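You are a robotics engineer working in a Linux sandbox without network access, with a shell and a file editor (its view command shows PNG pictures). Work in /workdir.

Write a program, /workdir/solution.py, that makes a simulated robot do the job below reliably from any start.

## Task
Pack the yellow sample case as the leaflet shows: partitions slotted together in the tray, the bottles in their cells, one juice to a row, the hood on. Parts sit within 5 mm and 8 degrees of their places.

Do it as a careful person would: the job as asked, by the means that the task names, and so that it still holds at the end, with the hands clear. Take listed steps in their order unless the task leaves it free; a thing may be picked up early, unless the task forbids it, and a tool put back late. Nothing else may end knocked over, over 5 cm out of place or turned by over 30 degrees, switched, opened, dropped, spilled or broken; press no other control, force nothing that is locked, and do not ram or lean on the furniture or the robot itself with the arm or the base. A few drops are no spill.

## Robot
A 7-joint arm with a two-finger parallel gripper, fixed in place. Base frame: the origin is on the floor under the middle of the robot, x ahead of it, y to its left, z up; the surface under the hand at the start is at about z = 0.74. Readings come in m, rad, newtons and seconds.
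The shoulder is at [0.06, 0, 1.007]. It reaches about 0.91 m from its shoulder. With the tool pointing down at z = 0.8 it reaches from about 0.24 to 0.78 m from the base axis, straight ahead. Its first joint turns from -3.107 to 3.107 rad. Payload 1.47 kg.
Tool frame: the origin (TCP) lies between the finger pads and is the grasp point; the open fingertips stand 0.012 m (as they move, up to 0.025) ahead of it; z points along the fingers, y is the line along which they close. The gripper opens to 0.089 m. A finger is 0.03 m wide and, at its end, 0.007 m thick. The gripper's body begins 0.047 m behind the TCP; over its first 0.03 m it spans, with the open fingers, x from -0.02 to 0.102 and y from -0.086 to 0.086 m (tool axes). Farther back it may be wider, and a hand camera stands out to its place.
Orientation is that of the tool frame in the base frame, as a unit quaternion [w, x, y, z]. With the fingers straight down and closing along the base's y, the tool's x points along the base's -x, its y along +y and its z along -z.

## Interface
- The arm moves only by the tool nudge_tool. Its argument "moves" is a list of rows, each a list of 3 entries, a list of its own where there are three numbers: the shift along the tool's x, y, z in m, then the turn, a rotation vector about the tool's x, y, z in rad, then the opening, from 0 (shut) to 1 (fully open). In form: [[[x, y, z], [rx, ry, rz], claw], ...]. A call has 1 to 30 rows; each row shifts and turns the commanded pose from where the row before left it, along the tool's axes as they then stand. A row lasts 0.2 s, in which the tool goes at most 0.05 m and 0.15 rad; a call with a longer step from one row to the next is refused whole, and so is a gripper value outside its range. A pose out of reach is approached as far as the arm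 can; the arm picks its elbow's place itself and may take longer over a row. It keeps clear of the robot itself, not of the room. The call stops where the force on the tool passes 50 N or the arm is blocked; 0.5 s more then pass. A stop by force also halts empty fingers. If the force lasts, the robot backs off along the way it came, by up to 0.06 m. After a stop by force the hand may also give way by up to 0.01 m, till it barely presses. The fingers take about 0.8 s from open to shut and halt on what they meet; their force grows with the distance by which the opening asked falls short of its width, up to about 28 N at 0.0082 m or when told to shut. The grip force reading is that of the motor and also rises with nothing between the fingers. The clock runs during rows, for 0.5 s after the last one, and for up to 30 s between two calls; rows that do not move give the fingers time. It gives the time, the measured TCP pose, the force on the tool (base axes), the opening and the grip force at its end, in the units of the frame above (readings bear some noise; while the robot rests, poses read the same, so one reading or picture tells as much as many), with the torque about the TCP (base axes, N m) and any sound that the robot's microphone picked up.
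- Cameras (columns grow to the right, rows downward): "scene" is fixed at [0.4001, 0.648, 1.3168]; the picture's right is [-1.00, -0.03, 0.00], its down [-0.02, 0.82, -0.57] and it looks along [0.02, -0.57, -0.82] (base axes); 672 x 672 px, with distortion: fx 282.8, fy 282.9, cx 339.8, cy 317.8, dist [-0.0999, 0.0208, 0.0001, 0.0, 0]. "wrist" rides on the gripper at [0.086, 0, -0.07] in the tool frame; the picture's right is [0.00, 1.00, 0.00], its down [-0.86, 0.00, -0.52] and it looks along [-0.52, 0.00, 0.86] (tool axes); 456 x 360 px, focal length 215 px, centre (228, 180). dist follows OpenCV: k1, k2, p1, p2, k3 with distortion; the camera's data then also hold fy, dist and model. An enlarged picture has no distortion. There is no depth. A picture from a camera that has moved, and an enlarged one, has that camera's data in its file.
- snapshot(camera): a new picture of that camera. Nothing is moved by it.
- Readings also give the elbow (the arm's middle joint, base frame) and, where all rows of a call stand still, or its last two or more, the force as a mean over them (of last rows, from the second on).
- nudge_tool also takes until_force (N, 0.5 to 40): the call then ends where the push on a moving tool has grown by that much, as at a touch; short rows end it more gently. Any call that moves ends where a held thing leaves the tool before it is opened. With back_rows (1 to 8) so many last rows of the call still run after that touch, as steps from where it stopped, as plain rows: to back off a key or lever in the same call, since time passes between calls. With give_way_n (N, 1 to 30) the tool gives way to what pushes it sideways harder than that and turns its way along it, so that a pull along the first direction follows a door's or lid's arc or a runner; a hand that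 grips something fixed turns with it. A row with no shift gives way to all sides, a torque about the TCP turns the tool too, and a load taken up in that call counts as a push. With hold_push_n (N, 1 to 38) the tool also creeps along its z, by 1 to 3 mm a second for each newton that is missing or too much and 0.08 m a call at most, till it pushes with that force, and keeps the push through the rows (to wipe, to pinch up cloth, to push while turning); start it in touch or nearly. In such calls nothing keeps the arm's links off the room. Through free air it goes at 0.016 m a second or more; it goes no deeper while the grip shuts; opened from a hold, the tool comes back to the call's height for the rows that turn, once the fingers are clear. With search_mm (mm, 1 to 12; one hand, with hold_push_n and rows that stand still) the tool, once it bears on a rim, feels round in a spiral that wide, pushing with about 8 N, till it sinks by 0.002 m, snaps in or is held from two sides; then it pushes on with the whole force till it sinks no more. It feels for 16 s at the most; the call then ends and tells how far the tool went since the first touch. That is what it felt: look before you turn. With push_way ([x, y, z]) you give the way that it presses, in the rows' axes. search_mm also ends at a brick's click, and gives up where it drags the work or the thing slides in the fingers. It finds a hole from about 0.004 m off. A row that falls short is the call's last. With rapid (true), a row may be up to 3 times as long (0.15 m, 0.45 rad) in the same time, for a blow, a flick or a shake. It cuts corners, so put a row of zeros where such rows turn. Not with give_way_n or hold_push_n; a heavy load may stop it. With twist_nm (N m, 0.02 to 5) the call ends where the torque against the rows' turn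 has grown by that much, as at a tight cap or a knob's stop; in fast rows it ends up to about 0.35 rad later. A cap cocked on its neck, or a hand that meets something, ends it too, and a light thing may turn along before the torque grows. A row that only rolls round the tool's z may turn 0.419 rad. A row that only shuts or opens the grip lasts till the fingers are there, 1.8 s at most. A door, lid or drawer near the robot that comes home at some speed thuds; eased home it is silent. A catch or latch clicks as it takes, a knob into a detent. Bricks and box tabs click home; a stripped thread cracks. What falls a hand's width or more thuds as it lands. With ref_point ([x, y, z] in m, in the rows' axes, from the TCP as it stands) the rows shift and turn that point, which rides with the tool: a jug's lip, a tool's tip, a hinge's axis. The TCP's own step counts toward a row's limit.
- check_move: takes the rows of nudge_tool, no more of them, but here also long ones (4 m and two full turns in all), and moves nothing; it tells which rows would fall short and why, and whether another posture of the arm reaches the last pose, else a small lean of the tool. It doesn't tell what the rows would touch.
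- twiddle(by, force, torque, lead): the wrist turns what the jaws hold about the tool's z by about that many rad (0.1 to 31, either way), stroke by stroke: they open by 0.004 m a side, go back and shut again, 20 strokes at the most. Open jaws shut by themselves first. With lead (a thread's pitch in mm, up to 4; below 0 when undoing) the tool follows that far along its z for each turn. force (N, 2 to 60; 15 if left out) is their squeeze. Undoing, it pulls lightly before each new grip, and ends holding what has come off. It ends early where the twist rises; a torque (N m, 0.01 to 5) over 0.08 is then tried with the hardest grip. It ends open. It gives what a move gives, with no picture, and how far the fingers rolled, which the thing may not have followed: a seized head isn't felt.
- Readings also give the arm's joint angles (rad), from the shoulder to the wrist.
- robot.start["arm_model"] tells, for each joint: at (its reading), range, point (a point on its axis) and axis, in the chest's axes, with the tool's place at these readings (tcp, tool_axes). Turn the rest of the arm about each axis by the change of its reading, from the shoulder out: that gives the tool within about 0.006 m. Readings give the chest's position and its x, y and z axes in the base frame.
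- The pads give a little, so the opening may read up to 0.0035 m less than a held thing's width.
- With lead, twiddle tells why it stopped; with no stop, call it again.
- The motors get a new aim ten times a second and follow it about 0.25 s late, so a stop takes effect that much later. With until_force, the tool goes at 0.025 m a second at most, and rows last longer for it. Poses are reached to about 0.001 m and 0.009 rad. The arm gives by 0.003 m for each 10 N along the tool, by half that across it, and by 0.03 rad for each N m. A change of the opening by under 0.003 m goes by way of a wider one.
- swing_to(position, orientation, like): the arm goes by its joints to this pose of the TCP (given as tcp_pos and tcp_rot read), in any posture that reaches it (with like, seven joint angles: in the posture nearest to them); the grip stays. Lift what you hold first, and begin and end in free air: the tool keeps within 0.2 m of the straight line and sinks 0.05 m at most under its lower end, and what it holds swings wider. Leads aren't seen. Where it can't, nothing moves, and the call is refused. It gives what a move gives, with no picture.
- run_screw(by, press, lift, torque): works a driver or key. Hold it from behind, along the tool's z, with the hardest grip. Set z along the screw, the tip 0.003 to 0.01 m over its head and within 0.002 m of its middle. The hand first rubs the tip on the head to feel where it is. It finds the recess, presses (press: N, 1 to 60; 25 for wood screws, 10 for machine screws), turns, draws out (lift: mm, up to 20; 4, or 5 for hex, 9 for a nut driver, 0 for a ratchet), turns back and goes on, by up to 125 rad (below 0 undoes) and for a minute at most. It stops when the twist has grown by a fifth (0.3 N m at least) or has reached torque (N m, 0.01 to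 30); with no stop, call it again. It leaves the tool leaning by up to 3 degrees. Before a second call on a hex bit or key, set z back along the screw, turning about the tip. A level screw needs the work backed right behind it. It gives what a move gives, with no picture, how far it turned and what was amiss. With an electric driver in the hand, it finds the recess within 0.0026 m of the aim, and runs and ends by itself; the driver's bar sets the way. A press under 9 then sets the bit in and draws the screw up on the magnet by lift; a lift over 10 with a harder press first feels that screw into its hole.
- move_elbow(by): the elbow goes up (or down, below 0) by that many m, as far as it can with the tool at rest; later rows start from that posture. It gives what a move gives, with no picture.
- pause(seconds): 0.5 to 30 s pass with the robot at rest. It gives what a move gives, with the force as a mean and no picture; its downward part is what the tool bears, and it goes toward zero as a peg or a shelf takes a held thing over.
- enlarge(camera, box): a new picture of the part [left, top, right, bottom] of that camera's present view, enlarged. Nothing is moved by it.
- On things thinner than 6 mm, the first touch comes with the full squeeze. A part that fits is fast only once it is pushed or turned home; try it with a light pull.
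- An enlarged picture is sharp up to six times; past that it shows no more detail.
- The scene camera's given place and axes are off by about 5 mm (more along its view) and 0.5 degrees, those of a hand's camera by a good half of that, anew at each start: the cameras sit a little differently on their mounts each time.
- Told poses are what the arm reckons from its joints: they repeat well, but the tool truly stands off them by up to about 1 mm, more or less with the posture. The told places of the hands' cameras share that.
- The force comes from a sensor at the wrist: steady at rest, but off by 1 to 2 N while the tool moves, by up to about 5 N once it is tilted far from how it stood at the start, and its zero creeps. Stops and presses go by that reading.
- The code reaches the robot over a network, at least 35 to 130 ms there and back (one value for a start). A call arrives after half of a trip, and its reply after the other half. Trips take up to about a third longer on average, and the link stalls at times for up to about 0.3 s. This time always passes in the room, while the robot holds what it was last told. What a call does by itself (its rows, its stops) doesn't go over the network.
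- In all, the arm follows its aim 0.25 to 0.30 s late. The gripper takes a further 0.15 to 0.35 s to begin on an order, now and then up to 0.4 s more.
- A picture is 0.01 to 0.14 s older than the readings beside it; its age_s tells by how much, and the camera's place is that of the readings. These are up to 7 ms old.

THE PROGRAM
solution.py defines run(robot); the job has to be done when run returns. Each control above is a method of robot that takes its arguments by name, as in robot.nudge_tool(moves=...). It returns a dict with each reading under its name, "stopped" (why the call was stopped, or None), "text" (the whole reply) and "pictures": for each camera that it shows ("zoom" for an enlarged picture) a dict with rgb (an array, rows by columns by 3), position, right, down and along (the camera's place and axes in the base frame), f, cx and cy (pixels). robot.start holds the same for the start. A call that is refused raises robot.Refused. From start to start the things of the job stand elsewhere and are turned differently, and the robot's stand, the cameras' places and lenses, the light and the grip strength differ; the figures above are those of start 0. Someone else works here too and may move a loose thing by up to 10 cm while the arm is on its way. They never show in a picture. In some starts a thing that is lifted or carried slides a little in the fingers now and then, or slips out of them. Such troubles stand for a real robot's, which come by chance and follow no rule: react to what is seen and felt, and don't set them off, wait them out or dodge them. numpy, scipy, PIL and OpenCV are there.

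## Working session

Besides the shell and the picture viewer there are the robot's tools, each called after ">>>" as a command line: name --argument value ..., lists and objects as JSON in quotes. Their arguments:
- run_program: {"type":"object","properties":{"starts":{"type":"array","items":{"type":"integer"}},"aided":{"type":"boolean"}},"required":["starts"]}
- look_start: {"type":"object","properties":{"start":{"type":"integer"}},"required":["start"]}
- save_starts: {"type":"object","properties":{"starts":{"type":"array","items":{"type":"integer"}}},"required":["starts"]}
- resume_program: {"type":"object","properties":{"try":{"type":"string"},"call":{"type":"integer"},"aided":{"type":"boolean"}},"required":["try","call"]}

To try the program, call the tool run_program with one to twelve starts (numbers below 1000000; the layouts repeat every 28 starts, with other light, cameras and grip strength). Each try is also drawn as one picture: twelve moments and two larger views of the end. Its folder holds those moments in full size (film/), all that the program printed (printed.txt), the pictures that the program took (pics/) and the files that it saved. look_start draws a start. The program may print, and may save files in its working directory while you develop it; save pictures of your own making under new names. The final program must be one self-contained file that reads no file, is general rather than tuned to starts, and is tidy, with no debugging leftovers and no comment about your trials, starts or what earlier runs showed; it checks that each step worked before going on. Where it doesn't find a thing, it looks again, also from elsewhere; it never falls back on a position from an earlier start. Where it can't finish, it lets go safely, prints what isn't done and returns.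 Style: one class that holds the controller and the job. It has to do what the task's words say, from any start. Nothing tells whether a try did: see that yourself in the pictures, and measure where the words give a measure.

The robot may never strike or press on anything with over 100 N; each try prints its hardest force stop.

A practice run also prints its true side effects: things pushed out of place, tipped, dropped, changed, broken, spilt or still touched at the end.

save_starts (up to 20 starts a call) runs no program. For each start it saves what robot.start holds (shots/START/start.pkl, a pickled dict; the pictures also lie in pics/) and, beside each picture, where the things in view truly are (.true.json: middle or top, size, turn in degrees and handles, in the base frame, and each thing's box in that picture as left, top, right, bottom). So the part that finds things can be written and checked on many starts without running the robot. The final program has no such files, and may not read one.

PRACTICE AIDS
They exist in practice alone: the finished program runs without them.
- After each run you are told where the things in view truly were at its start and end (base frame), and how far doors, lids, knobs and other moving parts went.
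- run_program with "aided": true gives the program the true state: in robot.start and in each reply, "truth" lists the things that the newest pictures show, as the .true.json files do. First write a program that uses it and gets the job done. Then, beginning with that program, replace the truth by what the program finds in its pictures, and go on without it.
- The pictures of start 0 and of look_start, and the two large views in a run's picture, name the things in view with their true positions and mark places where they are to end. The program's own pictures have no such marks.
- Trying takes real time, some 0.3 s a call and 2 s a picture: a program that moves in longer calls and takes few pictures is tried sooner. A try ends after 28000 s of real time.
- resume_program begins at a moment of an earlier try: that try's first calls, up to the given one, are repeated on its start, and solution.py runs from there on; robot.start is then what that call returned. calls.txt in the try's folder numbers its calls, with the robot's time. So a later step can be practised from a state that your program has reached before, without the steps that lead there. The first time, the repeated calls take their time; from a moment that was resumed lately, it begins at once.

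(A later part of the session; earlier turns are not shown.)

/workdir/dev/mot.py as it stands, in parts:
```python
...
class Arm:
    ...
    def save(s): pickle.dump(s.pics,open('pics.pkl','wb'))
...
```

```bash
cd /workdir/runs/059_start507 && python -c "
from PIL import Image, ImageDraw
names=['233_zoom','238_zoom','241_zoom','253_zoom','254_zoom','263_wrist','266_wrist','269_wrist','283_zoom','290_zoom','299_wrist','319_zoom']
W,H=400,330
im=Image.new('RGB',(W*4,H*3))
for i,n in enumerate(names):
    p=Image.open(f'pics/{n}.png').convert('RGB'); p.thumbnail((W,H)); ImageDraw.Draw(p).text((4,4),n,fill=(255,0,0)); im.paste(p,(W*(i%4),H*(i//4)))
im.save('/tmp/m507.png')
"; cd /workdir; cat src/c_arm.py
```

```text
class CasePacker:
    """Controller and job. A step that goes wrong raises RuntimeError; the job then looks afresh and goes on."""

    MOUNT = pose((0.0862, 0, -0.0704), (0, -31.1 * DEG, 0)) @ pose(turn=(0, 0, np.pi / 2))  # camera on the tool
    PAD = 12 * MM  # from the tool's origin to where the pads bear
    CARRY = 1.01  # tool height at which a held part passes over everything of the job
    ARC = (-0.4, 1.6)  # the bearings from the shoulder between which the table is searched
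    SQUEEZE = 2.2 * MM  # by how much the fingers shut past the edges of a lying partition
    SKIM = 1.2 * MM  # how far the fingertips back off from the table before that
    PATIENCE = 14  # how many steps may go wrong before the job is given up
    SPAN = 0.641  # the most that the arm is asked to stretch
    FAST, GENTLE, CREEP = 0.035, 0.012, 0.0015  # way per row: in free air, among things, into a fit

    def __init__(self, robot):
        self.robot = robot
        self.random = np.random.default_rng(0)
        self.mount = self.MOUNT.copy()
        self.gain = np.ones(3, np.float32)
        self.table_tone = None
        self.table = np.eye(4)  # on its front edge, with x across the table
        self.leaflet = Rec(shape=LEAFLET, T=None)
        self.overview = []
        self.mishaps = 0  # in a row
        self.claw = 1.0
        self.held = self.grip = self.grip_width = self.empty_width = None
        self.take_readings(robot.start)
        self.tray, self.holder, self.cards, self.bottles, self.hood = self.describe_things()
        self.steps = self.cards + self.bottles + [self.hood]

    @staticmethod
    def describe_things():
        """Records of the tray, the holder, the partitions, the bottles and the hood. Each holds:

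        T: its pose, once it has been found     measured, packed, racked: how far the job has got with it
        tint: the colour along its edges        colour, marks: the colour to search it by, and where that shows
        rests: how it may be on the table       flips: the turns after which it looks much the same
        seat: its pose in the tray              gates: the heights over the seat at which its foot passes a rim
        slot: its pose in the holder            free: how it can slide in the fingers
        holds: grips with which it can go in    makeshifts, edge_holds: other grips
        presses: where to drag it by            tips: how far askew it can be gripped when it lies
        """

        def part(name, model, tint, **more):
            return Rec(**{'name': name, 'shape': model, 'tint': tint, 'colour': tint, 'marks': model.skin, 'T': None,
                          'measured': False, 'packed': False, 'racked': False, 'rests': [], 'makeshifts': [],
                          'edge_holds': [], 'presses': [], 'tips': [], **more})

        def card(name, model, slot, pads, seat, gates):
            end = model.skin[:, 0].max() / MM - 14
            rim = [(x * end, 0, z) for x, z in product((-1, 0, 1), (14, 40, 66)) if (x, z) != (0, 40)]
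            return part(name, model, 'brown', racked=True, slot=pose((0, slot * MM, 6 * MM)), seat=seat, gates=gates,
                        holds=[hold((x, 0, 64), lean, 3, cost=abs(x - pads[0]) / 100)
                               for x in pads for lean in range(-16, 17, 2)],
                        makeshifts=[hold(pad, lean, 3) for pad in rim for lean in range(0, 360, 20)],
                        edge_holds=[edge_hold(x, side) for x in np.linspace(-end, end, 5) for side in (1, -1)],
                        presses=[press((x * end, 1.5, 40), (90, 0, 0), rolled, lean)
                                 for lean, x, rolled in product((0, 25), (0, -0.6, 0.6), range(0, 360, 45))],
                        tips=[Rec(angle=angle, axis=0, play=0.13 * np.sin(angle * DEG)) for angle in (12, 25)],
                        flips=[turned_about((0, 0, 40), (0, angle, 0)) for angle in (0, 90, 180, 270)],
                        free=freedom(4, 0.6, 4, 0.3, 3, 0.3))

        def bottle(name, colour, x, y):
            return part(name, BOTTLE, 'any', colour=colour, marks=LABEL_AND_CAP, rests=[np.eye(4), LYING],
                        seat=pose((x * MM, y * MM, 3 * MM)), gates=(0.080, 0.047),
                        holds=[hold((0, 0, 103), lean, 28) for lean in range(-15, 46, 3)],
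                        makeshifts=[hold((0, 0, z), lean, 42, 16, abs(z - 56) / 150)
                                    for z in (25, 56) for lean in range(-180, 180, 15)],
                        presses=[press((17, 0, z), (0, -90, 0), rolled) for z in (45, 20, 58) for rolled in (0, 180)],
                        flips=[turned_about((0, 0, 56), (0, angle, 0)) for angle in (0, 180)],
                        free=freedom(3, 0.7, 4, 1.5, 3))

        cards = [card('long partition', LONG, 48, (4, -18, 45), pose((0, 0, 3 * MM)), (0.047,))] + [
            card(f'short partition {n}', SHORT, slot, (-24, 24), pose((x * MM, 0, 3 * MM), (0, 0, np.pi / 2)),
                 (0.080, 0.047)) for n, slot, x in ((1, 0, 23.5), (2, -48, -23.5))]
        bottles = [bottle(f'{juice} bottle {n}', colour, 47.6 * (n - 2), y) for juice, colour, y
                   in (('orange', 'orange', 24.25), ('apple', 'green', -24.25)) for n in (1, 2, 3)]
        hood = part(
            'hood', HOOD, 'yellow', rests=[np.eye(4), TOPPLED], seat=pose((0, 0, 18.5 * MM)), gates=(0.065, 0.0315),
            holds=[hold((0, 0, z), lean, 6, cost=(z - 118) / 20) for z in (118, 123) for lean in range(-16, 17, 2)],
            makeshifts=[hold((0, 0, 121), lean, 6) for lean in range(-60, 61, 15)]
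            + [hold((x, y, 8), lean, 3, yaw=90) for x, y in product((-82, 82), (-15, 0, 15))
               for lean in range(135, 226, 15)],
            presses=[press((x, 54 * side, 50), (90 * side, 0, 0), rolled)
                     for x, side, rolled in product((0, -40, 40), (1, -1), range(0, 360, 90))],
            tips=[Rec(angle=angle, axis=123, play=0.03 * np.sin(angle * DEG)) for angle in (20, 28)],
            flips=[turned_about((0, 0, 51), (angle, 0, 0)) for angle in (0, 90, 180, 270)],
            free=freedom(3, 0.6, 4, 0.5, 3, 0.5))
        return part('tray', TRAY, 'yellow'), part('holder', HOLDER, 'brown', home=None), cards, bottles, hood

    def known(self):
        """The things whose places are known; what is held or packed goes with the hand or the tray."""
        for part in self.steps:
            if part.packed and self.tray.T is not None:
                part.T = self.tray.T @ part.seat
        return [p for p in [self.tray, self.holder] + self.steps if p.T is not None]

    def pile(self):
        """By how much the things on the table reach higher than the packed case would."""
        tops = [apply(p.T, p.shape.skin)[:, 2].max() for p in self.known() if p is not self.held]
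        return max(max(tops, default=0) - TABLE - 0.15, 0)

    # ---------------------------------------------------------------- moving

    def take_readings(self, reply):
        """Note the tool's pose, the opening and the force; a held part goes with the tool."""
        w, x, y, z = reply['tcp_rot']
        self.tool = pose(reply['tcp_pos'], Rotation.from_quat([x, y, z, w]).as_rotvec())
        self.width = max(reply['grip_width'], 0.0)
        self.force = np.array(reply['ft_force'])
        if self.held:
            self.held.T = self.tool @ self.grip

    def rows(self, path):
        """The rows that lead the tool from where it is through these poses."""
        steps = [inv(A) @ B for A, B in zip([self.tool] + path, path)]
        return [[D[:3, 3].round(6).tolist(), turn_of(D).round(6).tolist(), self.claw] for D in steps]

    def send(self, path, **limits):
        """One call to the arm. Tells whether it ran to its end."""
        reply = self.robot.nudge_tool(moves=self.rows(path), **limits)
        self.take_readings(reply)
        if self.held and (self.width < self.empty_width or 'left the tool' in (reply['stopped'] or '')):
            part, self.held = self.held, None
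            part.T = raised(part.T, -height_of(part.shape, part.T))
            self.set_opening(self.width + 0.02)
            raise RuntimeError(f'the {part.name} slipped out of the fingers')
        return not reply['stopped']

    def follow(self, path, slack=1, **limits):
        """Take the tool through the poses. Tells whether it got through without being stopped."""
        path = [P for A, B in zip([self.tool] + path, path) for P in between(A, B, 0.04)]
        for first in range(0, len(path), 30):
            chunk = path[first:first + 30]
            if not self.send(chunk, **limits):
                return False
            miss = inv(self.tool) @ chunk[-1]
            if norm(miss[:3, 3]) > 4 * MM * (1 + slack) or norm(turn_of(miss)) > 0.03 * slack:
                raise RuntimeError('the arm fell short of a pose')
        return True

    def in_reach(self, T):
        """The pose, slanted outward about the held part's foot if the arm can't reach it as it is."""
        pivot = (T @ self.grip if self.held else T)[:3, 3]
        nudge = pose(pivot, 0.004 * unit(np.cross(pivot - SHOULDER, UP))) @ pose(-pivot)
        for _ in range(250):
            if stretch(T) <= self.SPAN:
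                break
            T = nudge @ T
        return T

    def feel(self, T, step, force):
        """Go straight toward a pose until the push grows by that force. Tells whether the tool got there."""
        return self.follow([self.in_reach(P) for P in between(self.tool, T, step)], until_force=force)

    def line(self, T, step=FAST):
        """Go straight to a pose."""
        if not self.follow([self.in_reach(P) for P in between(self.tool, T, step)]):
            raise RuntimeError('the arm met something on its way')

    def rise(self):
        """Get up over everything; empty fingers first draw back from what they were round."""
        if not self.held and self.tool[2, 3] < TABLE + 0.16:
            self.line(self.tool @ pose((0, 0, -0.05)), self.GENTLE)
        way_up = self.CARRY + self.pile() - self.tool[2, 3]
        if way_up > 0.01:
            self.line(raised(self.tool, way_up), self.GENTLE if self.held else self.FAST)

    def route(self, T):
        """The way round the robot to over a pose; it draws in to pass before the leaflet."""
        start, end = polar(self.tool), polar(T)
        corners = np.array([start, start, end, end])
        corners[1:, 2] = np.maximum(corners[1:, 2], self.CARRY + self.pile())
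        if abs(end[1] - start[1]) > 0.2:
            corners[1:3, 0] = np.minimum(corners[1:3, 0], 0.58)
        path = []
        for a, b in zip(corners, corners[1:]):
            d = b - a
            count = int(max(norm(d[:3] * [1, a[0], 1]) / self.FAST, (abs(d[5] + d[1]) + norm(d[3:5])) / 0.11) + 0.99)
            path += [self.in_reach(self.cleared(from_polar(*(a + d * (k + 1) / count)))) for k in range(count)]
        return path

    def cleared(self, T):
        """The pose, raised if the held part would hang down among the things on the table."""
        if not self.held:
            return T
        return raised(T, max(0.135 - height_of(self.held.shape, T @ self.grip), 0))

    def travel(self, T):
        """Get to over a pose by way of the free air above everything."""
        self.rise()
        if not self.follow(self.route(T), slack=4):
            raise RuntimeError('the arm met something on its way')

    def joints_allow(self, T):
        """Whether the joints and the robot's own body let the tool get to a pose; in doubt only if it is slanted."""
        if slant(T) < 25 * DEG:
            return True
        path = self.route(T @ pose((0, 0, -0.06)))[::-4][::-1] + [T @ pose((0, 0, -0.06)), T]
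        return 'every row is in reach' in self.robot.check_move(moves=self.rows(path))['text']

    def straighten_arm(self):
        """Bring the arm into its plain posture, high up and with the elbow on top."""
        self.rise()
        radius, turn, _, *angles = polar(self.tool)
        with suppress(RuntimeError):
            self.line(from_polar(min(radius, 0.45), turn, 1.12, *angles))
        T = from_polar(0.42, turn, 1.13)
        x, y, z, w = Rotation.from_matrix(T[:3, :3]).as_quat().tolist()
        with suppress(self.robot.Refused):
            self.take_readings(self.robot.swing_to(position=T[:3, 3].tolist(), orientation=[w, x, y, z],
                                                   like=[turn, -0.2, 0, 1.8, 0, 1.55, 0]))

    def go(self, T):
        """Get to a pose: straight if it is near, else over the top of everything."""
        D = inv(self.tool) @ T
        if norm(T[:2, 3] - self.tool[:2, 3]) > 0.07 or norm(turn_of(D)) > 0.3:
            self.travel(T)
        self.line(T)

    def rest(self):
        """Let the arm settle. Gives the upward force on the tool."""
        self.send([self.tool] * 2)
        return self.force[2]

    def set_opening(self, width):
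        self.claw = float(np.clip(width / 0.089, 0, 1))
        self.send([self.tool])

    def grasp(self, part, grip, width, askew):
        """Shut the fingers on a part that will then sit at `grip` in the tool's frame. Until it is lifted,
        it may stand askew between them by that angle."""
        edgewise = width > 0.05  # card buckles unless it is held lightly
        self.set_opening(width - self.SQUEEZE if edgewise else 0)
        self.rest()
        self.empty_width = width - 0.6 * self.SQUEEZE if edgewise else 0.45 * width
        if not self.empty_width + 0.4 * MM < self.width < width + 3 * MM + 0.035 * np.sin(askew):
            self.set_opening(self.width + 0.025)
            raise RuntimeError(f'the fingers missed the {part.name}')
        self.held, self.grip, self.grip_width = part, grip, width
        part.T = self.tool @ grip

    def release(self, play=0.010):
        """Open the fingers just enough to let go."""
        self.held = None
        self.set_opening(self.width + play)
```

View /tmp/m507.png

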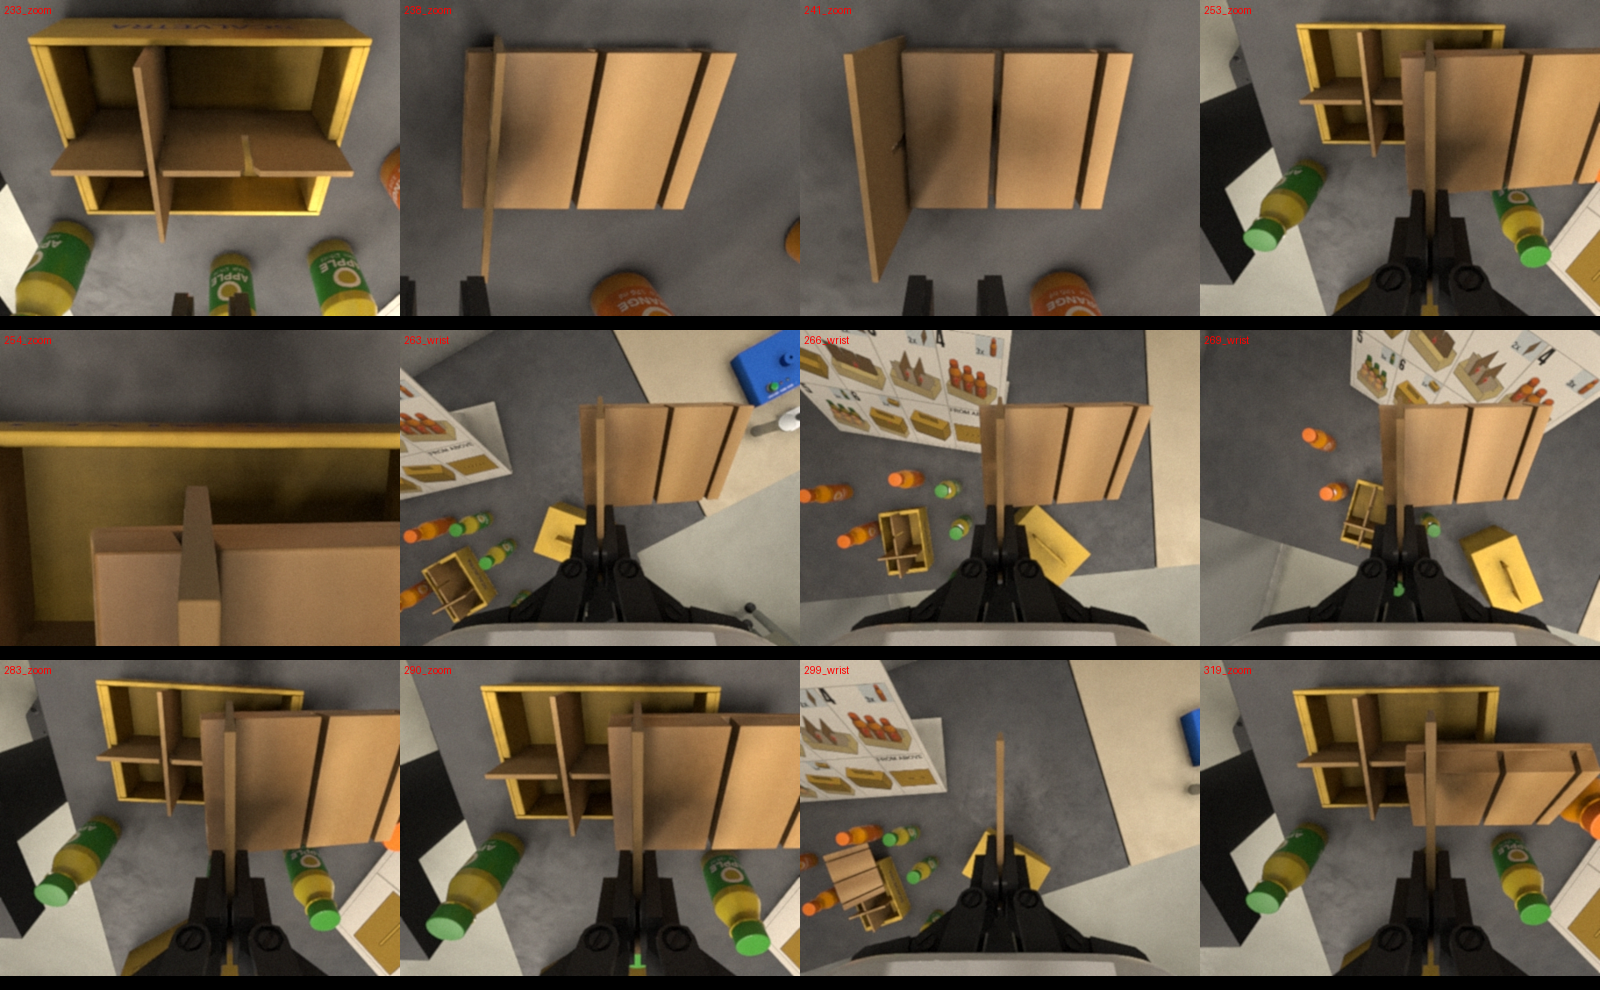

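```bash
cd /workdir && cp -r src old/src_v2h && cat src/d_eyes.py | sed -n 1,400p | grep -n -E "def |holder|rack" ; grep -n -A8 "^def holder_shape\|^HOLDER" src/a_geometry.py; cat > solution.py <<'E'
import numpy as np
def run(robot):
    def show(tag, r):
        print(tag, np.round(r['tcp_pos'],4).tolist(), np.round(r['tcp_rot'],4).tolist(), 'F', np.round(r['ft_force'],2).tolist(), 'T', np.round(r['ft_torque'],3).tolist(), r['grip_width'], r['stopped'])
    def mv(rows, **k):
        return robot.nudge_tool(moves=rows, **k)
    still=[[[0,0,0],[0,0,0],0]]*2
    show('start', robot.start)
    show('rest', mv(still))
    from scipy.spatial.transform import Rotation as R
    w,x,y,z=robot.start['tcp_rot']; M=R.from_quat([x,y,z,w]).as_matrix()
    up=M.T@np.array([0,0,1.])
    for k in range(10):
        mv([[(up*0.003).tolist(),[0,0,0],0]])
        show(f'up{3*(k+1)}', mv(still))
    robot.snapshot(camera='wrist')
    show('rest', mv(still))
    show('pause', robot.pause(seconds=1))
E
```

```text
4:    def snap(self, points=None):
17:    def view_of(self, picture):
28:    def develop(self, view):
37:    def balance(self, views):
48:    def edge_points(self, part, view):
70:    def edge_profiles(self, part, view, frame, spread, reach):
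100:    def fit(self, part, views, free, frame=None, mount_free=freedom()):
123:    def fit_in_hand(self, part, views):
135:    def search_edges(self, contrast, moves, weight, x, spread):
140:        def score(guesses):
148:    def snap_to_edges(contrast, step, moves, weight, x, near):
164:    def claim(parts, views):
171:    def colour_score(self, points, tint, views, strict=True):
180:        def score(guesses):
190:    def table_grid(self, step, nearest, farthest):
199:    def seek(self, points, tint, views, last=None):
215:    def seek_in_space(self, part, views, place, tried=()):
228:        def score(guesses):
235:    def densest(self, tint, views):
244:    def ground_at(self, points):
249:    def on_table(self, points):
254:    def seek_contrast(self, pale_points, dark_points, guesses, spread):
259:        def score(guesses):
267:    def find_table(self):
274:    def find_leaflet(self):
277:        def border(inset):
290:    def sweep(self):
300:    def survey(self):
315:    def find_things(self, views):
320:        cards = [apply(card.slot, card.shape.skin) for card in self.racked()]
321:        self.find_standing(self.holder, np.vstack([HOLDER.skin] + cards), views)
322:        self.fill_rack()
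323:        self.claim([p for p in self.known() if p.packed or p.racked], views)
325:            if not (part.packed or part.racked or part is self.held):
328:    def find_standing(self, part, points, views):
329:        """Find the tray or the holder, and keep track of which end is which."""
336:    def find_loose(self, part, views):
351:    def racked(self):
352:        """The partitions that still stand in the holder."""
353:        return [card for card in self.cards if card.racked]
355:    def fill_rack(self):
356:        """Suppose each racked partition in its slot."""
357:        for card in self.racked():
358:            card.T = None if self.holder.T is None else self.holder.T @ card.slot
360:    def gap_to_holder(self, points):
361:        return 1.0 if self.holder.T is None else gap_to(HOLDER.solids, apply(inv(self.holder.T), points))
363:    def look_at(self, parts, T, margin=0.0):
370:    def look_round(self, part, stations, margin=0.0):
376:    def fit_on_table(self, part, views, doubt):
385:    def confirm(self, part, views, doubt):
391:    def calibrate(self):
188:HOLDER = shape([box((-40, 40), (-62, 62), (0, 24))], box_edges((-40, 40), (-62, 62), (0.5, 24)))
189-LEAFLET = leaflet_shape()
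190-HALF_TURNS = np.eye(4), pose(turn=(0, 0, np.pi))
191-WRIST = shape([box((-48, 48), (-55, 55), (-300, -77)), box((20, 104), (-40, 40), (-110, -47)),
192-               box((-62, -20), (-28, 28), (-130, -77))])  # with the camera and the gripper's plug
```

>>> resume_program --try "059_start507" --call 213

```text
start 507: the program ran to its end; ended at 317 s after 24 calls; force stops 0; side effects: jc cross0 is still touched; picture: runs/060_start507/film.png
truly, at the start (base frame, m): shelf tray middle [0.458, 0.208, 0.765], turned -179.0 degrees; long partition middle [0.47, 0.419, 0.786], turned -81.0 degrees; short partition middle [0.375, 0.404, 0.786], turned -81.0 degrees; short partition middle [0.423, 0.412, 0.786], turned -81.0 degrees; orange juice bottle middle [0.599, 0.371, 0.796], turned 64.0 degrees; orange juice bottle middle [0.614, 0.173, 0.796], turned -7.0 degrees; orange juice bottle middle [0.492, 0.302, 0.796], turned 94.0 degrees; apple juice bottle middle [0.58, 0.078, 0.796], turned -84.0 degrees; apple juice bottle middle [0.336, 0.093, 0.796], turned -54.0 degrees; apple juice bottle middle [0.486, 0.058, 0.796], turned -79.0 degrees; case hood middle [0.431, -0.138, 0.805], turned 42.0 degrees; leaflet middle [0.8, 0.13, 0.873], turned -105.0 degrees
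truly, at the end (base frame, m): shelf tray middle [0.458, 0.208, 0.765], turned -179.0 degrees; long partition middle [0.459, 0.209, 0.783], turned -179.0 degrees; short partition middle [0.37, 0.404, 0.816], turned -81.0 degrees; short partition middle [0.434, 0.208, 0.783], turned -89.0 degrees; orange juice bottle middle [0.599, 0.371, 0.796], turned 64.0 degrees; orange juice bottle middle [0.614, 0.173, 0.796], turned -7.0 degrees; orange juice bottle middle [0.492, 0.302, 0.796], turned 94.0 degrees; apple juice bottle middle [0.58, 0.078, 0.796], turned -84.0 degrees; apple juice bottle middle [0.336, 0.093, 0.796], turned -54.0 degrees; apple juice bottle middle [0.486, 0.058, 0.796], turned -79.0 degrees; case hood middle [0.431, -0.138, 0.805], turned 42.0 degrees; partition holder middle [0.42, 0.412, 0.78], turned -81.0 degrees
start [0.3708, 0.378, 0.8214] [0.038, 0.65, 0.758, 0.041] F [-0.9, 0.3, -0.1] T [-0.07, -0.04, -0.01] 0.0027 None
rest [0.3708, 0.378, 0.8215] [0.038, 0.65, 0.758, 0.041] F [-0.9, 0.0, -0.1] T [-0.03, -0.05, 0.0] 0.0027 None
up3 [0.3711, 0.379, 0.8244] [0.038, 0.65, 0.758, 0.041] F [-0.4, 0.1, -1.6] T [-0.07, -0.01, 0.0] 0.0027 None
up6 [0.3709, 0.3786, 0.8275] [0.038, 0.65, 0.758, 0.041] F [-0.7, 0.1, -1.4] T [-0.07, -0.05, 0.0] 0.0027 None
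up9 [0.3707, 0.3784, 0.8305] [0.038, 0.65, 0.758, 0.041] F [-0.7, 0.3, -1.6] T [-0.09, -0.05, -0.01] 0.0027 None
up12 [0.3703, 0.3784, 0.8335] [0.038, 0.65, 0.758, 0.041] F [-0.8, 0.2, -1.9] T [-0.08, -0.06, -0.01] 0.0027 None
up15 [0.3711, 0.3788, 0.8369] [0.038, 0.65, 0.758, 0.041] F [-0.7, 0.5, -1.4] T [-0.12, -0.04, -0.02] 0.0027 None
up18 [0.3707, 0.3787, 0.8396] [0.038, 0.65, 0.758, 0.041] F [-0.9, 0.2, -1.6] T [-0.08, -0.07, -0.01] 0.0027 None
up21 [0.3706, 0.3786, 0.8429] [0.038, 0.65, 0.758, 0.041] F [-0.7, 0.3, -1.6] T [-0.1, -0.05, -0.01] 0.0027 None
up24 [0.3708, 0.3782, 0.8455] [0.038, 0.65, 0.758, 0.041] F [-0.5, 0.3, -1.5] T [-0.1, -0.02, -0.01] 0.0027 None
up27 [0.3698, 0.3789, 0.8488] [0.038, 0.65, 0.758, 0.041] F [-1.0, 0.1, -1.6] T [-0.07, -0.1, -0.01] 0.0027 None
up30 [0.3703, 0.379, 0.8513] [0.038, 0.65, 0.758, 0.041] F [-0.7, 0.6, -1.5] T [-0.14, -0.05, -0.02] 0.0027 None
rest [0.3703, 0.379, 0.8514] [0.038, 0.65, 0.758, 0.041] F [-0.6, 0.6, -1.3] T [-0.13, -0.03, -0.02] 0.0027 None
pause [0.3703, 0.379, 0.8514] [0.038, 0.65, 0.758, 0.041] F [-0.7, 0.6, -1.2] T [-0.13, -0.05, -0.02] 0.0027 None
```

```bash
cd /workdir && sed -n 296,520p src/d_eyes.py; grep -n -A8 "^def gap_to\|^def turned_about\|^def between" src/*.py; cat src/z_debug.py | head -120; cat > solution.py <<'E'
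import numpy as np
from scipy.spatial.transform import Rotation as R
def run(robot):
    def show(tag, r):
        print(tag, np.round(r['tcp_pos'],4).tolist(), 'F', np.round(r['ft_force'],2).tolist(), 'T', np.round(r['ft_torque'],3).tolist(), r['grip_width'], r['stopped'])
    def mv(rows, **k):
        return robot.nudge_tool(moves=rows, **k)
    still=[[[0,0,0],[0,0,0],0]]*2
    w,x,y,z=robot.start['tcp_rot']; M=R.from_quat([x,y,z,w]).as_matrix()
    up=M.T@np.array([0,0,1.])
    show('rest', mv(still))
    for k in range(4):
        mv([[(up*0.0083).tolist(),[0,0,0],0]]*3)
        r=mv(still); show('lifted', r)
        if r['ft_force'][2]>-0.9: break
        show('down', mv([[(-up*0.0036).tolist(),[0,0,0],0]]*7, until_force=3))
        # lean the top toward the holder's middle (+x of the base, about)
        toward=np.array([np.cos(np.radians(9)),np.sin(np.radians(9)),0])
        axis=M.T@np.cross([0,0,1],toward)
        show('lean', mv([[[0,0,0],(axis*np.radians(1)).tolist(),0]]*2, ref_point=(-up*0.066).tolist()))
    robot.snapshot(camera='wrist')
E
```

```text
            self.rest()
            views.append(self.snap())
        return views

    def survey(self):
        """Take an overview of the table and find everything on it."""
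        self.straighten_arm()
        if not self.held:
            self.set_opening(0.089)
        self.overview = self.sweep()
        self.balance(self.overview)
        for view in self.overview:
            bare = view.in_sight & (view.classes['any'] < 0.3)
            bright = view.tones[..., 0] > 1.6 * self.table_tone
            view.ground = np.float32(np.dstack([bare & bright, bare & ~bright]))
        self.find_table()
        self.find_leaflet()
        self.find_things(self.overview)

    def find_things(self, views):
        """The big things come first, so that the small ones are not taken for bits of them."""
        if self.held is not self.hood:
            self.find_loose(self.hood, views)
        self.find_standing(self.tray, TRAY.skin, views)
        cards = [apply(card.slot, card.shape.skin) for card in self.racked()]
        self.find_standing(self.holder, np.vstack([HOLDER.skin] + cards), views)
        self.fill_rack()
        self.claim([p for p in self.known() if p.packed or p.racked], views)
        for part in reversed(self.cards + self.bottles):  # the next bottle to go in is the least plain one
            if not (part.packed or part.racked or part is self.held):
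                self.find_loose(part, views)

    def find_standing(self, part, points, views):
        """Find the tray or the holder, and keep track of which end is which."""
        T, merit = self.seek(points, part.colour, views, part.T if part.measured else None)
        if part.T is not None and T[:2, 0] @ part.T[:2, 0] < 0:
            T = T @ pose(turn=(0, 0, np.pi))
        part.T = T if merit > 0.08 else None
        self.claim([part], views)

    def find_loose(self, part, views):
        """Find a part at rest on the table, or else leaning or lying on other things.
        One that doesn't show will be looked for closely where it was last."""
        finds = []
        for rest in part.rests:
            T, merit = self.seek(apply(rest, part.marks), part.colour, views)
            finds.append((merit - 0.1 * (rest is TOPPLED), T @ rest))
        if all(merit < (0.75 if part is self.hood else 0.35) for merit, _ in finds):
            T, merit = self.seek_in_space(part, views, self.densest(part.colour, views))
            finds.append((merit - 0.08, T))
        merit, T = best_of(finds)
        if merit > 0:
            part.T = T
        self.claim([part], views)

    def racked(self):
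        """The partitions that still stand in the holder."""
        return [card for card in self.cards if card.racked]

    def fill_rack(self):
        """Suppose each racked partition in its slot."""
        for card in self.racked():
            card.T = None if self.holder.T is None else self.holder.T @ card.slot

    def gap_to_holder(self, points):
        return 1.0 if self.holder.T is None else gap_to(HOLDER.solids, apply(inv(self.holder.T), points))

    def look_at(self, parts, T, margin=0.0):
        """An enlarged picture of the parts from a tool pose."""
        self.go(T)
        self.rest()
        points = np.vstack([apply(p.T, p.shape.skin) for p in parts])
        return self.snap(np.vstack([points + margin * way for way in np.vstack([np.eye(3), -np.eye(3)])]))

    def look_round(self, part, stations, margin=0.0):
        """Pictures of a part from stations, each a turn of the hand and a height over the table."""
        middle = apply(part.T, part.shape.middle) * [1, 1, 0] + (TABLE + self.pile()) * UP
        return [self.look_at([part], hand(middle + height * UP, bearing(middle) + turn) @ pose((-0.02, 0, 0)), margin)
                for turn, height in stations]

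    def fit_on_table(self, part, views, doubt):
        """Refine where a thing stands, given in mm how far off it may be. Tells whether it is there."""
        before = part.T
        if self.fit(part, views, freedom(doubt, doubt, rz=0.5 * doubt * (part.shape is not BOTTLE))) > 0.55:
            part.measured = True
            return True
        part.T = before
        return False

    def confirm(self, part, views, doubt):
        """Refine where a thing stands; it is a mishap if it is not there."""
        if not self.fit_on_table(part, views, doubt):
            part.measured = False
            raise RuntimeError(f'the {part.name} is not where it was')

    def calibrate(self):
        """Find how the camera sits on the hand from pictures of the tray from all round."""
        if self.tray.T is None:
            raise RuntimeError('the tray was not found')
        views = self.look_round(self.tray, ((-1.4, 0.20), (0, 0.28), (0, 0.17), (1.4, 0.20)))
        for doubt in (6, 2):
            self.fit(self.tray, views, freedom(doubt, doubt, rz=doubt / 2), mount_free=freedom(3, 3, 4, 0.3, 0.3, 0.3))
        if min(self.fit(self.tray, [view], freedom(0.4, 0.4)) for view in views) < 0.6:
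            self.mount = self.MOUNT.copy()
            raise RuntimeError('the pictures of the tray disagree')
        for view in self.overview:
            view.camera = view.tool @ self.mount

    @staticmethod
    def stands(part):
        return tilt(part.T) < 3 * DEG and abs(part.T[2, 3] - TABLE) < 2 * MM

    def locate(self, part):
        """Look closely at a loose part, from where the hand will take it."""
        if part.T is None or self.tray.T is None:
            raise RuntimeError(f'the {part.name} or the tray was not found')
        in_doubt = part.tint == 'brown' or (part is self.hood and self.mishaps)  # the hood looks alike on its side
        if part.racked or (self.stands(part) and not in_doubt):
            grip = self.best_grip(part)
            yaw = min(self.turns_of(part, part.T), key=lambda T: abs(roll(hand(T[:3, 3], heading(T)))))
            over = raised(grip.tool, 0.075) if grip else hand(part.T[:3, 3] + 0.18 * UP, heading(yaw))
            if part.racked:
                return self.locate_in_rack(part, over)
            if self.fit_on_table(part, [self.look_at([part], over)], 7):
                return
        self.locate_stray(part)

    def locate_in_rack(self, card, over):
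        """Measure the holder and a partition in it, from both sides of a tool pose."""
        things = [self.holder] + self.racked()
        views = [self.look_at(things, over @ pose((0, side, 0))) for side in (-0.028, 0.028)]
        self.confirm(self.holder, views, 6)
        if self.holder.home is None:
            self.holder.home = self.holder.T
        as_found, turned = self.turns_of(self.holder, self.holder.T)
        if_turned = self.fit_rack(turned, card, views)
        supports = self.fit_rack(as_found, card, views)
        if sum(if_turned) > sum(supports) + 0.2:
            self.holder.T = turned
            raise RuntimeError('the holder stands the other way round')
        if supports[-1] < 0.55:
            card.racked = False
            raise RuntimeError(f'the {card.name} is not in its slot')

    def fit_rack(self, T, last, views):
        """Measure the partitions in their slots, with the holder at a pose. Gives their supports."""
        self.holder.T = T
        self.fill_rack()
        return [self.fit(card, views, freedom(6, 0.8, 0.3, 2.5, 0.2, 0.7))
                for card in sorted(self.racked(), key=lambda card: card is last)]

    def locate_stray(self, part):
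        """Find a part that may lie or lean in any way, and the things round it."""
        views = self.look_round(part, ((-1.6, 0.22), (0, 0.22), (1.6, 0.22)), margin=0.05)
        guess, part.T = part.T, None
        for other in self.known():
            if not other.racked and not other.packed and self.stands(other):
                self.fit_on_table(other, views, 4)
        self.fill_rack()
        self.claim(self.known(), views)
        likely, tried = [guess, self.tray.T @ part.seat], []
        if part.tint == 'brown' and self.holder.T is not None:
            likely.append(self.holder.T @ part.slot)
        fits = [self.fit_from(part, views, T) for T in likely if norm(apply(T - guess, part.shape.middle)) < 0.08]
        while len(tried) < 2 or (len(tried) < 6 and best_of(fits)[0] < 0.78):
            tried.append(self.seek_in_space(part, views, apply(guess, part.shape.middle), tried[1:])[0])
            fits.append(self.fit_from(part, views, tried[-1]))
        support, part.T = best_of(fits + [self.fit_from(part, views, best_of(fits)[1])])
        if support < max(0.65 - 0.04 * self.mishaps, 0.5):
            part.T = guess
            raise RuntimeError(f'the {part.name} is not where it seemed to be')

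    def fit_from(self, part, views, T):
        """The support and the pose of the best free fit from near a pose, with any side of the part up."""
        middle, fits = part.shape.middle, []
        for flip in part.flips:
            part.T = T @ flip
            for doubt in (4, 1.5):
                free = freedom(doubt, doubt, doubt, doubt, doubt, doubt * (part.shape is not BOTTLE))
                support = self.fit(part, views, free, part.T @ pose(middle))
            if self.gap_to_holder(apply(part.T, middle[None])) < 0:  # the holder's top looks like a short partition
                support = 0
            fits.append((support + 0.02 * part.T[2, 2], part.T))
        return best_of(fits)
src/b_helpers.py:14:def gap_to(solids, points):
src/b_helpers.py-15-    """How far the nearest of the points is from the solids, at least; below 0 inside."""
src/b_helpers.py-16-    return min((points @ s.planes[:, :3].T + s.planes[:, 3]).max(1).min() for s in solids)
src/b_helpers.py-17-
src/b_helpers.py-18-
src/b_helpers.py-19-def outline(model, eye):
src/b_helpers.py-20-    """The model's edges, with the lines along which its round flanks turn away from the eye."""
src/b_helpers.py-21-    edges = [model.edges]
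src/b_helpers.py-22-    for z0, r0, z1, r1 in model.flanks:
--
src/b_helpers.py:109:def turned_about(point, turn):
src/b_helpers.py-110-    """A turn about a point; given in mm and degrees."""
src/b_helpers.py-111-    point = np.array(point) * MM
src/b_helpers.py-112-    return pose(point, np.array(turn) * DEG) @ pose(-point)
src/b_helpers.py-113-
src/b_helpers.py-114-
src/b_helpers.py-115-@contextmanager
src/b_helpers.py-116-def supposed(part, T):
src/b_helpers.py-117-    """Plan as if a part were at another pose."""
--
src/b_helpers.py:171:def between(A, B, step):
src/b_helpers.py-172-    """Poses on the straight way from A to B, close enough to each other for one row."""
src/b_helpers.py-173-    shift, turn = B[:3, 3] - A[:3, 3], turn_of(B @ inv(A))
src/b_helpers.py-174-    count = int(max(norm(shift) / step, norm(turn) / min(0.12, 6 * step + 0.03)) + 0.999) or 1
src/b_helpers.py-175-    return [pose(A[:3, 3] + t * shift, t * turn) @ pose(-A[:3, 3]) @ A for t in np.arange(1, count + 1) / count]


import pickle, traceback, time as clock
np.set_printoptions(suppress=True, precision=1, linewidth=200)
LOG = open('log.txt', 'w')
def log(*a): print(*a, file=LOG, flush=True)
NAMES = {'tray': 'shelf tray', 'hood': 'case hood', 'holder': 'partition holder', 'orange bottle': 'orange juice bottle', 'apple bottle': 'apple juice bottle'}
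def brief(p): return None if p.T is None else '%s t%.0f h%.0f' % ((apply(p.T, p.shape.middle) * 1e3).round().astype(int).tolist(), tilt(p.T) / DEG, heading(p.T) / DEG)
PRESET = None
class Debug(CasePacker):
    pics = []; fits = []; truth = []; time = 0; last = None; quiet = False; events = []; merits = []
    def take_readings(self, reply):
        super().take_readings(reply); self.truth = reply.get('truth') or self.truth; self.time = reply['time']; self.last = reply
        if reply.get('stopped') or 'out of reach' in reply.get('text', '') or 'sound' in reply.get('text', ''):
            log('   t%.0f' % self.time, [l[:50] if l[0] == 's' else l[43:170] for l in reply['text'].split('\n') if l.startswith(('stopped', 'out of', 'sound'))], self.tool[:3, 3] * 1e3, self.force)
    def view_of(self, p):
        v = super().view_of(p); v.n = len(self.pics)
        self.pics.append(dict(rgb=cv2.imencode('.png', p['rgb'])[1], f=p['f'], cx=p['cx'], cy=p['cy'], T=self.tool.copy(), w=self.width, truth=self.truth, mount=self.mount.copy(), gain=self.gain, time=self.time)); return v
    def err(self, part):
        name = part.name.rstrip(' 123'); c = [t for t in self.truth if t['name'] == NAMES.get(name, name)]
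        if not c or part.T is None: return ''
        mid = apply(part.T, part.shape.middle); t = min(c, key=lambda t: norm(t['centre'] - mid))
        return 'ERR %s yaw %.1f tilt %.1f/%d' % (part.T[:3, :3].T @ (mid - t['centre']) * 1e3, 0 if part.shape is BOTTLE or t['tilt'] > 20 else (heading(part.T) / DEG - t['yaw'] + 90) % 180 - 90, tilt(part.T) / DEG, t['tilt'])
    def state(self):
        return dict(parts=[(p.name, None if p.T is None else p.T.copy(), p.packed, p.racked) for p in [self.tray, self.holder] + self.steps], table=self.table, leaflet=self.leaflet.T, overview=[v.n for v in self.overview], mount=self.mount.copy(), tool=self.tool.copy(), tone=self.table_tone, gain=self.gain, pic=len(self.pics))
    def event(self, kind, part=None):
        self.events.append(dict(self.state(), kind=kind, part=part and part.name)); return 'e%d' % (len(self.events) - 1)
    def note(self, part, T0, views, r, free=None, frame=None):
        D = inv(T0) @ part.T
        self.fits.append(dict(name=part.name, T0=T0, T=part.T.copy(), views=[v.n for v in views], free=free, frame=frame, support=r, held=part is self.held, mount=self.mount.copy(), others=[(p.name, p.T.copy()) for p in self.known() if p is not part]))
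        log('  f%d t%.0f' % (len(self.fits) - 1, self.time), part.name, 'HELD' if part is self.held else '', [v.n for v in views], '%.2f' % r, 'd', D[:3, 3] * 1e3, turn_of(D) / DEG, self.err(part))
    def fit(self, part, views, free, frame=None, mount_free=freedom()):
        T0 = part.T.copy(); r = super().fit(part, views, free, frame, mount_free)
        if self.quiet: self.tried.append((r, views))
        else: self.note(part, T0, views, r, free, frame)
        return r
    def fit_in_hand(self, part, views):
        T0 = part.T.copy(); self.quiet, self.tried = True, []; r = super().fit_in_hand(part, views); self.quiet = False; self.note(part, T0, views, r, part.free); return r
    def locate_stray(self, part):
        T0 = part.T.copy(); self.quiet, self.tried = True, []; e = self.event('stray', part)
        try: super().locate_stray(part)
        finally:
            self.quiet = False
            if self.tried and part.T is not None: self.note(part, T0, self.tried[-1][1], max(t[0] for t in self.tried[-20:]))
            log('NOTE stray', e, part.name, brief(part), self.err(part), 'f%d' % (len(self.fits) - 1))
    def seek(self, points, tint, views, last=None):
        T, m = super().seek(points, tint, views, last); self.merits.append('%s%.0f' % (tint[0], m * 100)); return T, m
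    def seek_in_space(self, *a):
        T, m = super().seek_in_space(*a); self.merits.append('S%.0f' % (m * 100)); return T, m
    def survey(self):
        self.merits = []; super().survey(); log('SURVEY', self.event('survey'), [v.n for v in self.overview], ' '.join(self.merits), 'table %.0f %.1f' % (self.table[:2, 3] @ self.table[:2, 0] * 1e3, heading(self.table) / DEG))
        log('  ', '; '.join('%s %s' % (p.name[:5], brief(p)) for p in [self.tray, self.holder] + self.steps if not p.packed and not p.racked))
    def calibrate(self):
        super().calibrate(); D = inv(self.MOUNT) @ self.mount; log('MOUNT', D[:3, 3] * 1e3, turn_of(D) * 1e3)
    def lower_in(self, part, seat):
        r = super().lower_in(part, seat); log('  lower_in', r, 'rock %.0f' % (np.arcsin(seat[2, 0]) / -DEG), 'left %.1f' % ((part.T[2, 3] - TABLE - part.seat[2, 3]) * 1e3), self.force); return r
    def ease(self, part):
        log('NOTE ease', self.event('ease', part), part.name, 't%.0f' % self.time); super().ease(part)
    def slide_holder(self, shift, but=()):
        log('NOTE slide_holder', shift * 1e3); super().slide_holder(shift, but)
    def set_down(self, T):
        log('NOTE set_down', self.held.name, T[:3, 3] * 1e3, 'tilt %.0f slant %.0f' % (tilt(T) / DEG, slant(T @ inv(self.grip)) / DEG)); super().set_down(T)
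    def drag(self, part, plan):
        log('NOTE drag', part.name, plan.pull * 1e3, 'slant %.0f' % (slant(plan.tool) / DEG)); super().drag(part, plan)
    def pack(self, part):
        if '!' + part.name in SCENARIO: raise SystemExit
        log('PACK', part.name, 't%.0f' % self.time); super().pack(part)
    troubles = 0
    def next_step(self):
        if self.troubles > 8 + len(SCENARIO): raise SystemError('too many troubles')
        try: super().next_step()
        except Exception as e: self.troubles += 1; log('TROUBLE', 't%.0f' % self.time, str(e), [l.split()[-1] for l in traceback.format_exc().split('\n') if 'File' in l][4:]); raise
    def grasp(self, part, grip, width, askew):
        try: super().grasp(part, grip, width, askew)
        finally: log('NOTE' if slant(self.tool) > .5 or width > .03 else ' ', ' grasp', part.name, 'slant %.0f roll %.2f stretch %.3f w %.1f F %.1f z %.1f' % (slant(self.tool) / DEG, roll(self.tool), stretch(self.tool), self.width * 1e3, self.last['grip_force'], self.tool[2, 3] * 1e3), self.force, 'q', np.array(self.last['joint angles']) - [bearing(self.tool[:3, 3]), 0, 0, 0, 0, 0, 0])
    DROPS = []
    def put_in(self, part):
        if part.name in self.DROPS:
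            self.DROPS.remove(part.name); u = self.dice.uniform(0, 1.05) ** 1.3
            a, b = polar(self.tool), polar(hand(self.tray.T[:3, 3] * [1, 1, 0] + 1.01 * UP, bearing(self.tray.T[:3, 3])))
            if self.dice.uniform() < .35: self.line(raised(self.tool, -self.dice.uniform(0, .14)), self.GENTLE); b = a + [0, 0, 1, 0, 0, 0]
            else: self.travel(from_polar(*(a + (b - a) * u)))
            d = inv(self.tool)[:3, :3] @ (unit(from_polar(*b)[:3, 3] - from_polar(*a)[:3, 3]) * self.dice.uniform(0, .025) + self.dice.normal(size=3) * .004)
            r = self.dice.normal(size=3) * .025; self.held = None; part.T = raised(part.T, -height_of(part.shape, part.T)); self.claw = (self.width + .02) / .089
            self.send([self.tool @ pose(d * k, r * k) for k in (1, 2, 3)]); log('NOTE test drop', part.name, self.tool[:3, 3] * 1e3); raise RuntimeError('test drop')
        if '~' in SCENARIO and part.shape is SHORT:
            a = self.dice.uniform(2, 5.5) * self.dice.choice([-1, 1]); log('NOTE test rock %.1f' % a); self.grip = self.grip @ turned_about((-46, 0, 80), (0, a, 0)); part.T = self.tool @ self.grip
        return super().put_in(part)
    def work(self):
        for s in SCENARIO:
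            if s[0] == '@':
                for p in self.steps[:[p.name for p in self.steps].index(s[1:])]: p.packed, p.racked = True, False
        if '~' in SCENARIO:
            for c in self.cards[1:]:
                for h in c.holds: h.cost += 0 if 11 < (h.T[0, 2] / DEG) < 13 else 0.3
        if PRESET:
            self.mount, self.mishaps = np.array(PRESET['mount']), 1
            for p, (n, T, pk, rk) in zip([self.tray, self.holder] + self.steps, PRESET['parts']):
                p.packed, p.racked = pk, rk
                if p in (self.tray, self.holder): p.T, p.measured = np.array(T), True
            self.holder.home = self.holder.T
        if self.DROPS: self.PATIENCE += len(self.DROPS)
        super().work()
def run(robot):
    d = Debug(robot); d.dice = np.random.default_rng(int(robot.start['pictures']['wrist']['rgb'].sum())); d.DROPS = list(SCENARIO)
    try: d.run()
    except (SystemExit, SystemError) as e: print('stop', e)
    finally: pickle.dump(dict(pics=d.pics, fits=d.fits, events=d.events), open('dbg.pkl', 'wb'))
```

>>> resume_program --try "059_start507" --call 213

```text
start 507: the program ran to its end; ended at 304 s after 8 calls; force stops 0; side effects: jc cross0 is still touched; picture: runs/061_start507/film.png
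truly, at the start (base frame, m): shelf tray middle [0.458, 0.208, 0.765], turned -179.0 degrees; long partition middle [0.47, 0.419, 0.786], turned -81.0 degrees; short partition middle [0.375, 0.404, 0.786], turned -81.0 degrees; short partition middle [0.423, 0.412, 0.786], turned -81.0 degrees; orange juice bottle middle [0.599, 0.371, 0.796], turned 64.0 degrees; orange juice bottle middle [0.614, 0.173, 0.796], turned -7.0 degrees; orange juice bottle middle [0.492, 0.302, 0.796], turned 94.0 degrees; apple juice bottle middle [0.58, 0.078, 0.796], turned -84.0 degrees; apple juice bottle middle [0.336, 0.093, 0.796], turned -54.0 degrees; apple juice bottle middle [0.486, 0.058, 0.796], turned -79.0 degrees; case hood middle [0.431, -0.138, 0.805], turned 42.0 degrees; leaflet middle [0.8, 0.13, 0.873], turned -105.0 degrees
truly, at the end (base frame, m): shelf tray middle [0.458, 0.208, 0.765], turned -179.0 degrees; long partition middle [0.459, 0.209, 0.783], turned -179.0 degrees; short partition middle [0.373, 0.405, 0.81], turned -81.0 degrees; short partition middle [0.434, 0.208, 0.783], turned -89.0 degrees; orange juice bottle middle [0.599, 0.371, 0.796], turned 64.0 degrees; orange juice bottle middle [0.614, 0.173, 0.796], turned -7.0 degrees; orange juice bottle middle [0.492, 0.302, 0.796], turned 94.0 degrees; apple juice bottle middle [0.58, 0.078, 0.796], turned -84.0 degrees; apple juice bottle middle [0.336, 0.093, 0.796], turned -54.0 degrees; apple juice bottle middle [0.486, 0.058, 0.796], turned -79.0 degrees; case hood middle [0.431, -0.138, 0.805], turned 42.0 degrees; partition holder middle [0.422, 0.412, 0.752], turned -81.0 degrees
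rest [0.3708, 0.378, 0.8215] F [-0.9, 0.0, -0.1] T [-0.03, -0.05, 0.0] 0.0027 None
lifted [0.371, 0.3785, 0.8469] F [-0.6, 0.2, -1.6] T [-0.09, -0.03, -0.01] 0.0027 None
down [0.3712, 0.3792, 0.8218] F [-1.0, 0.3, 0.3] T [-0.05, -0.1, -0.01] 0.0027 None
lean [0.3731, 0.3791, 0.8218] F [-0.4, 0.5, -0.1] T [-0.06, -0.1, 0.0] 0.0027 None
lifted [0.3736, 0.3793, 0.8459] F [-0.6, 0.3, -0.1] T [-0.04, -0.11, 0.0] 0.0027 None
```

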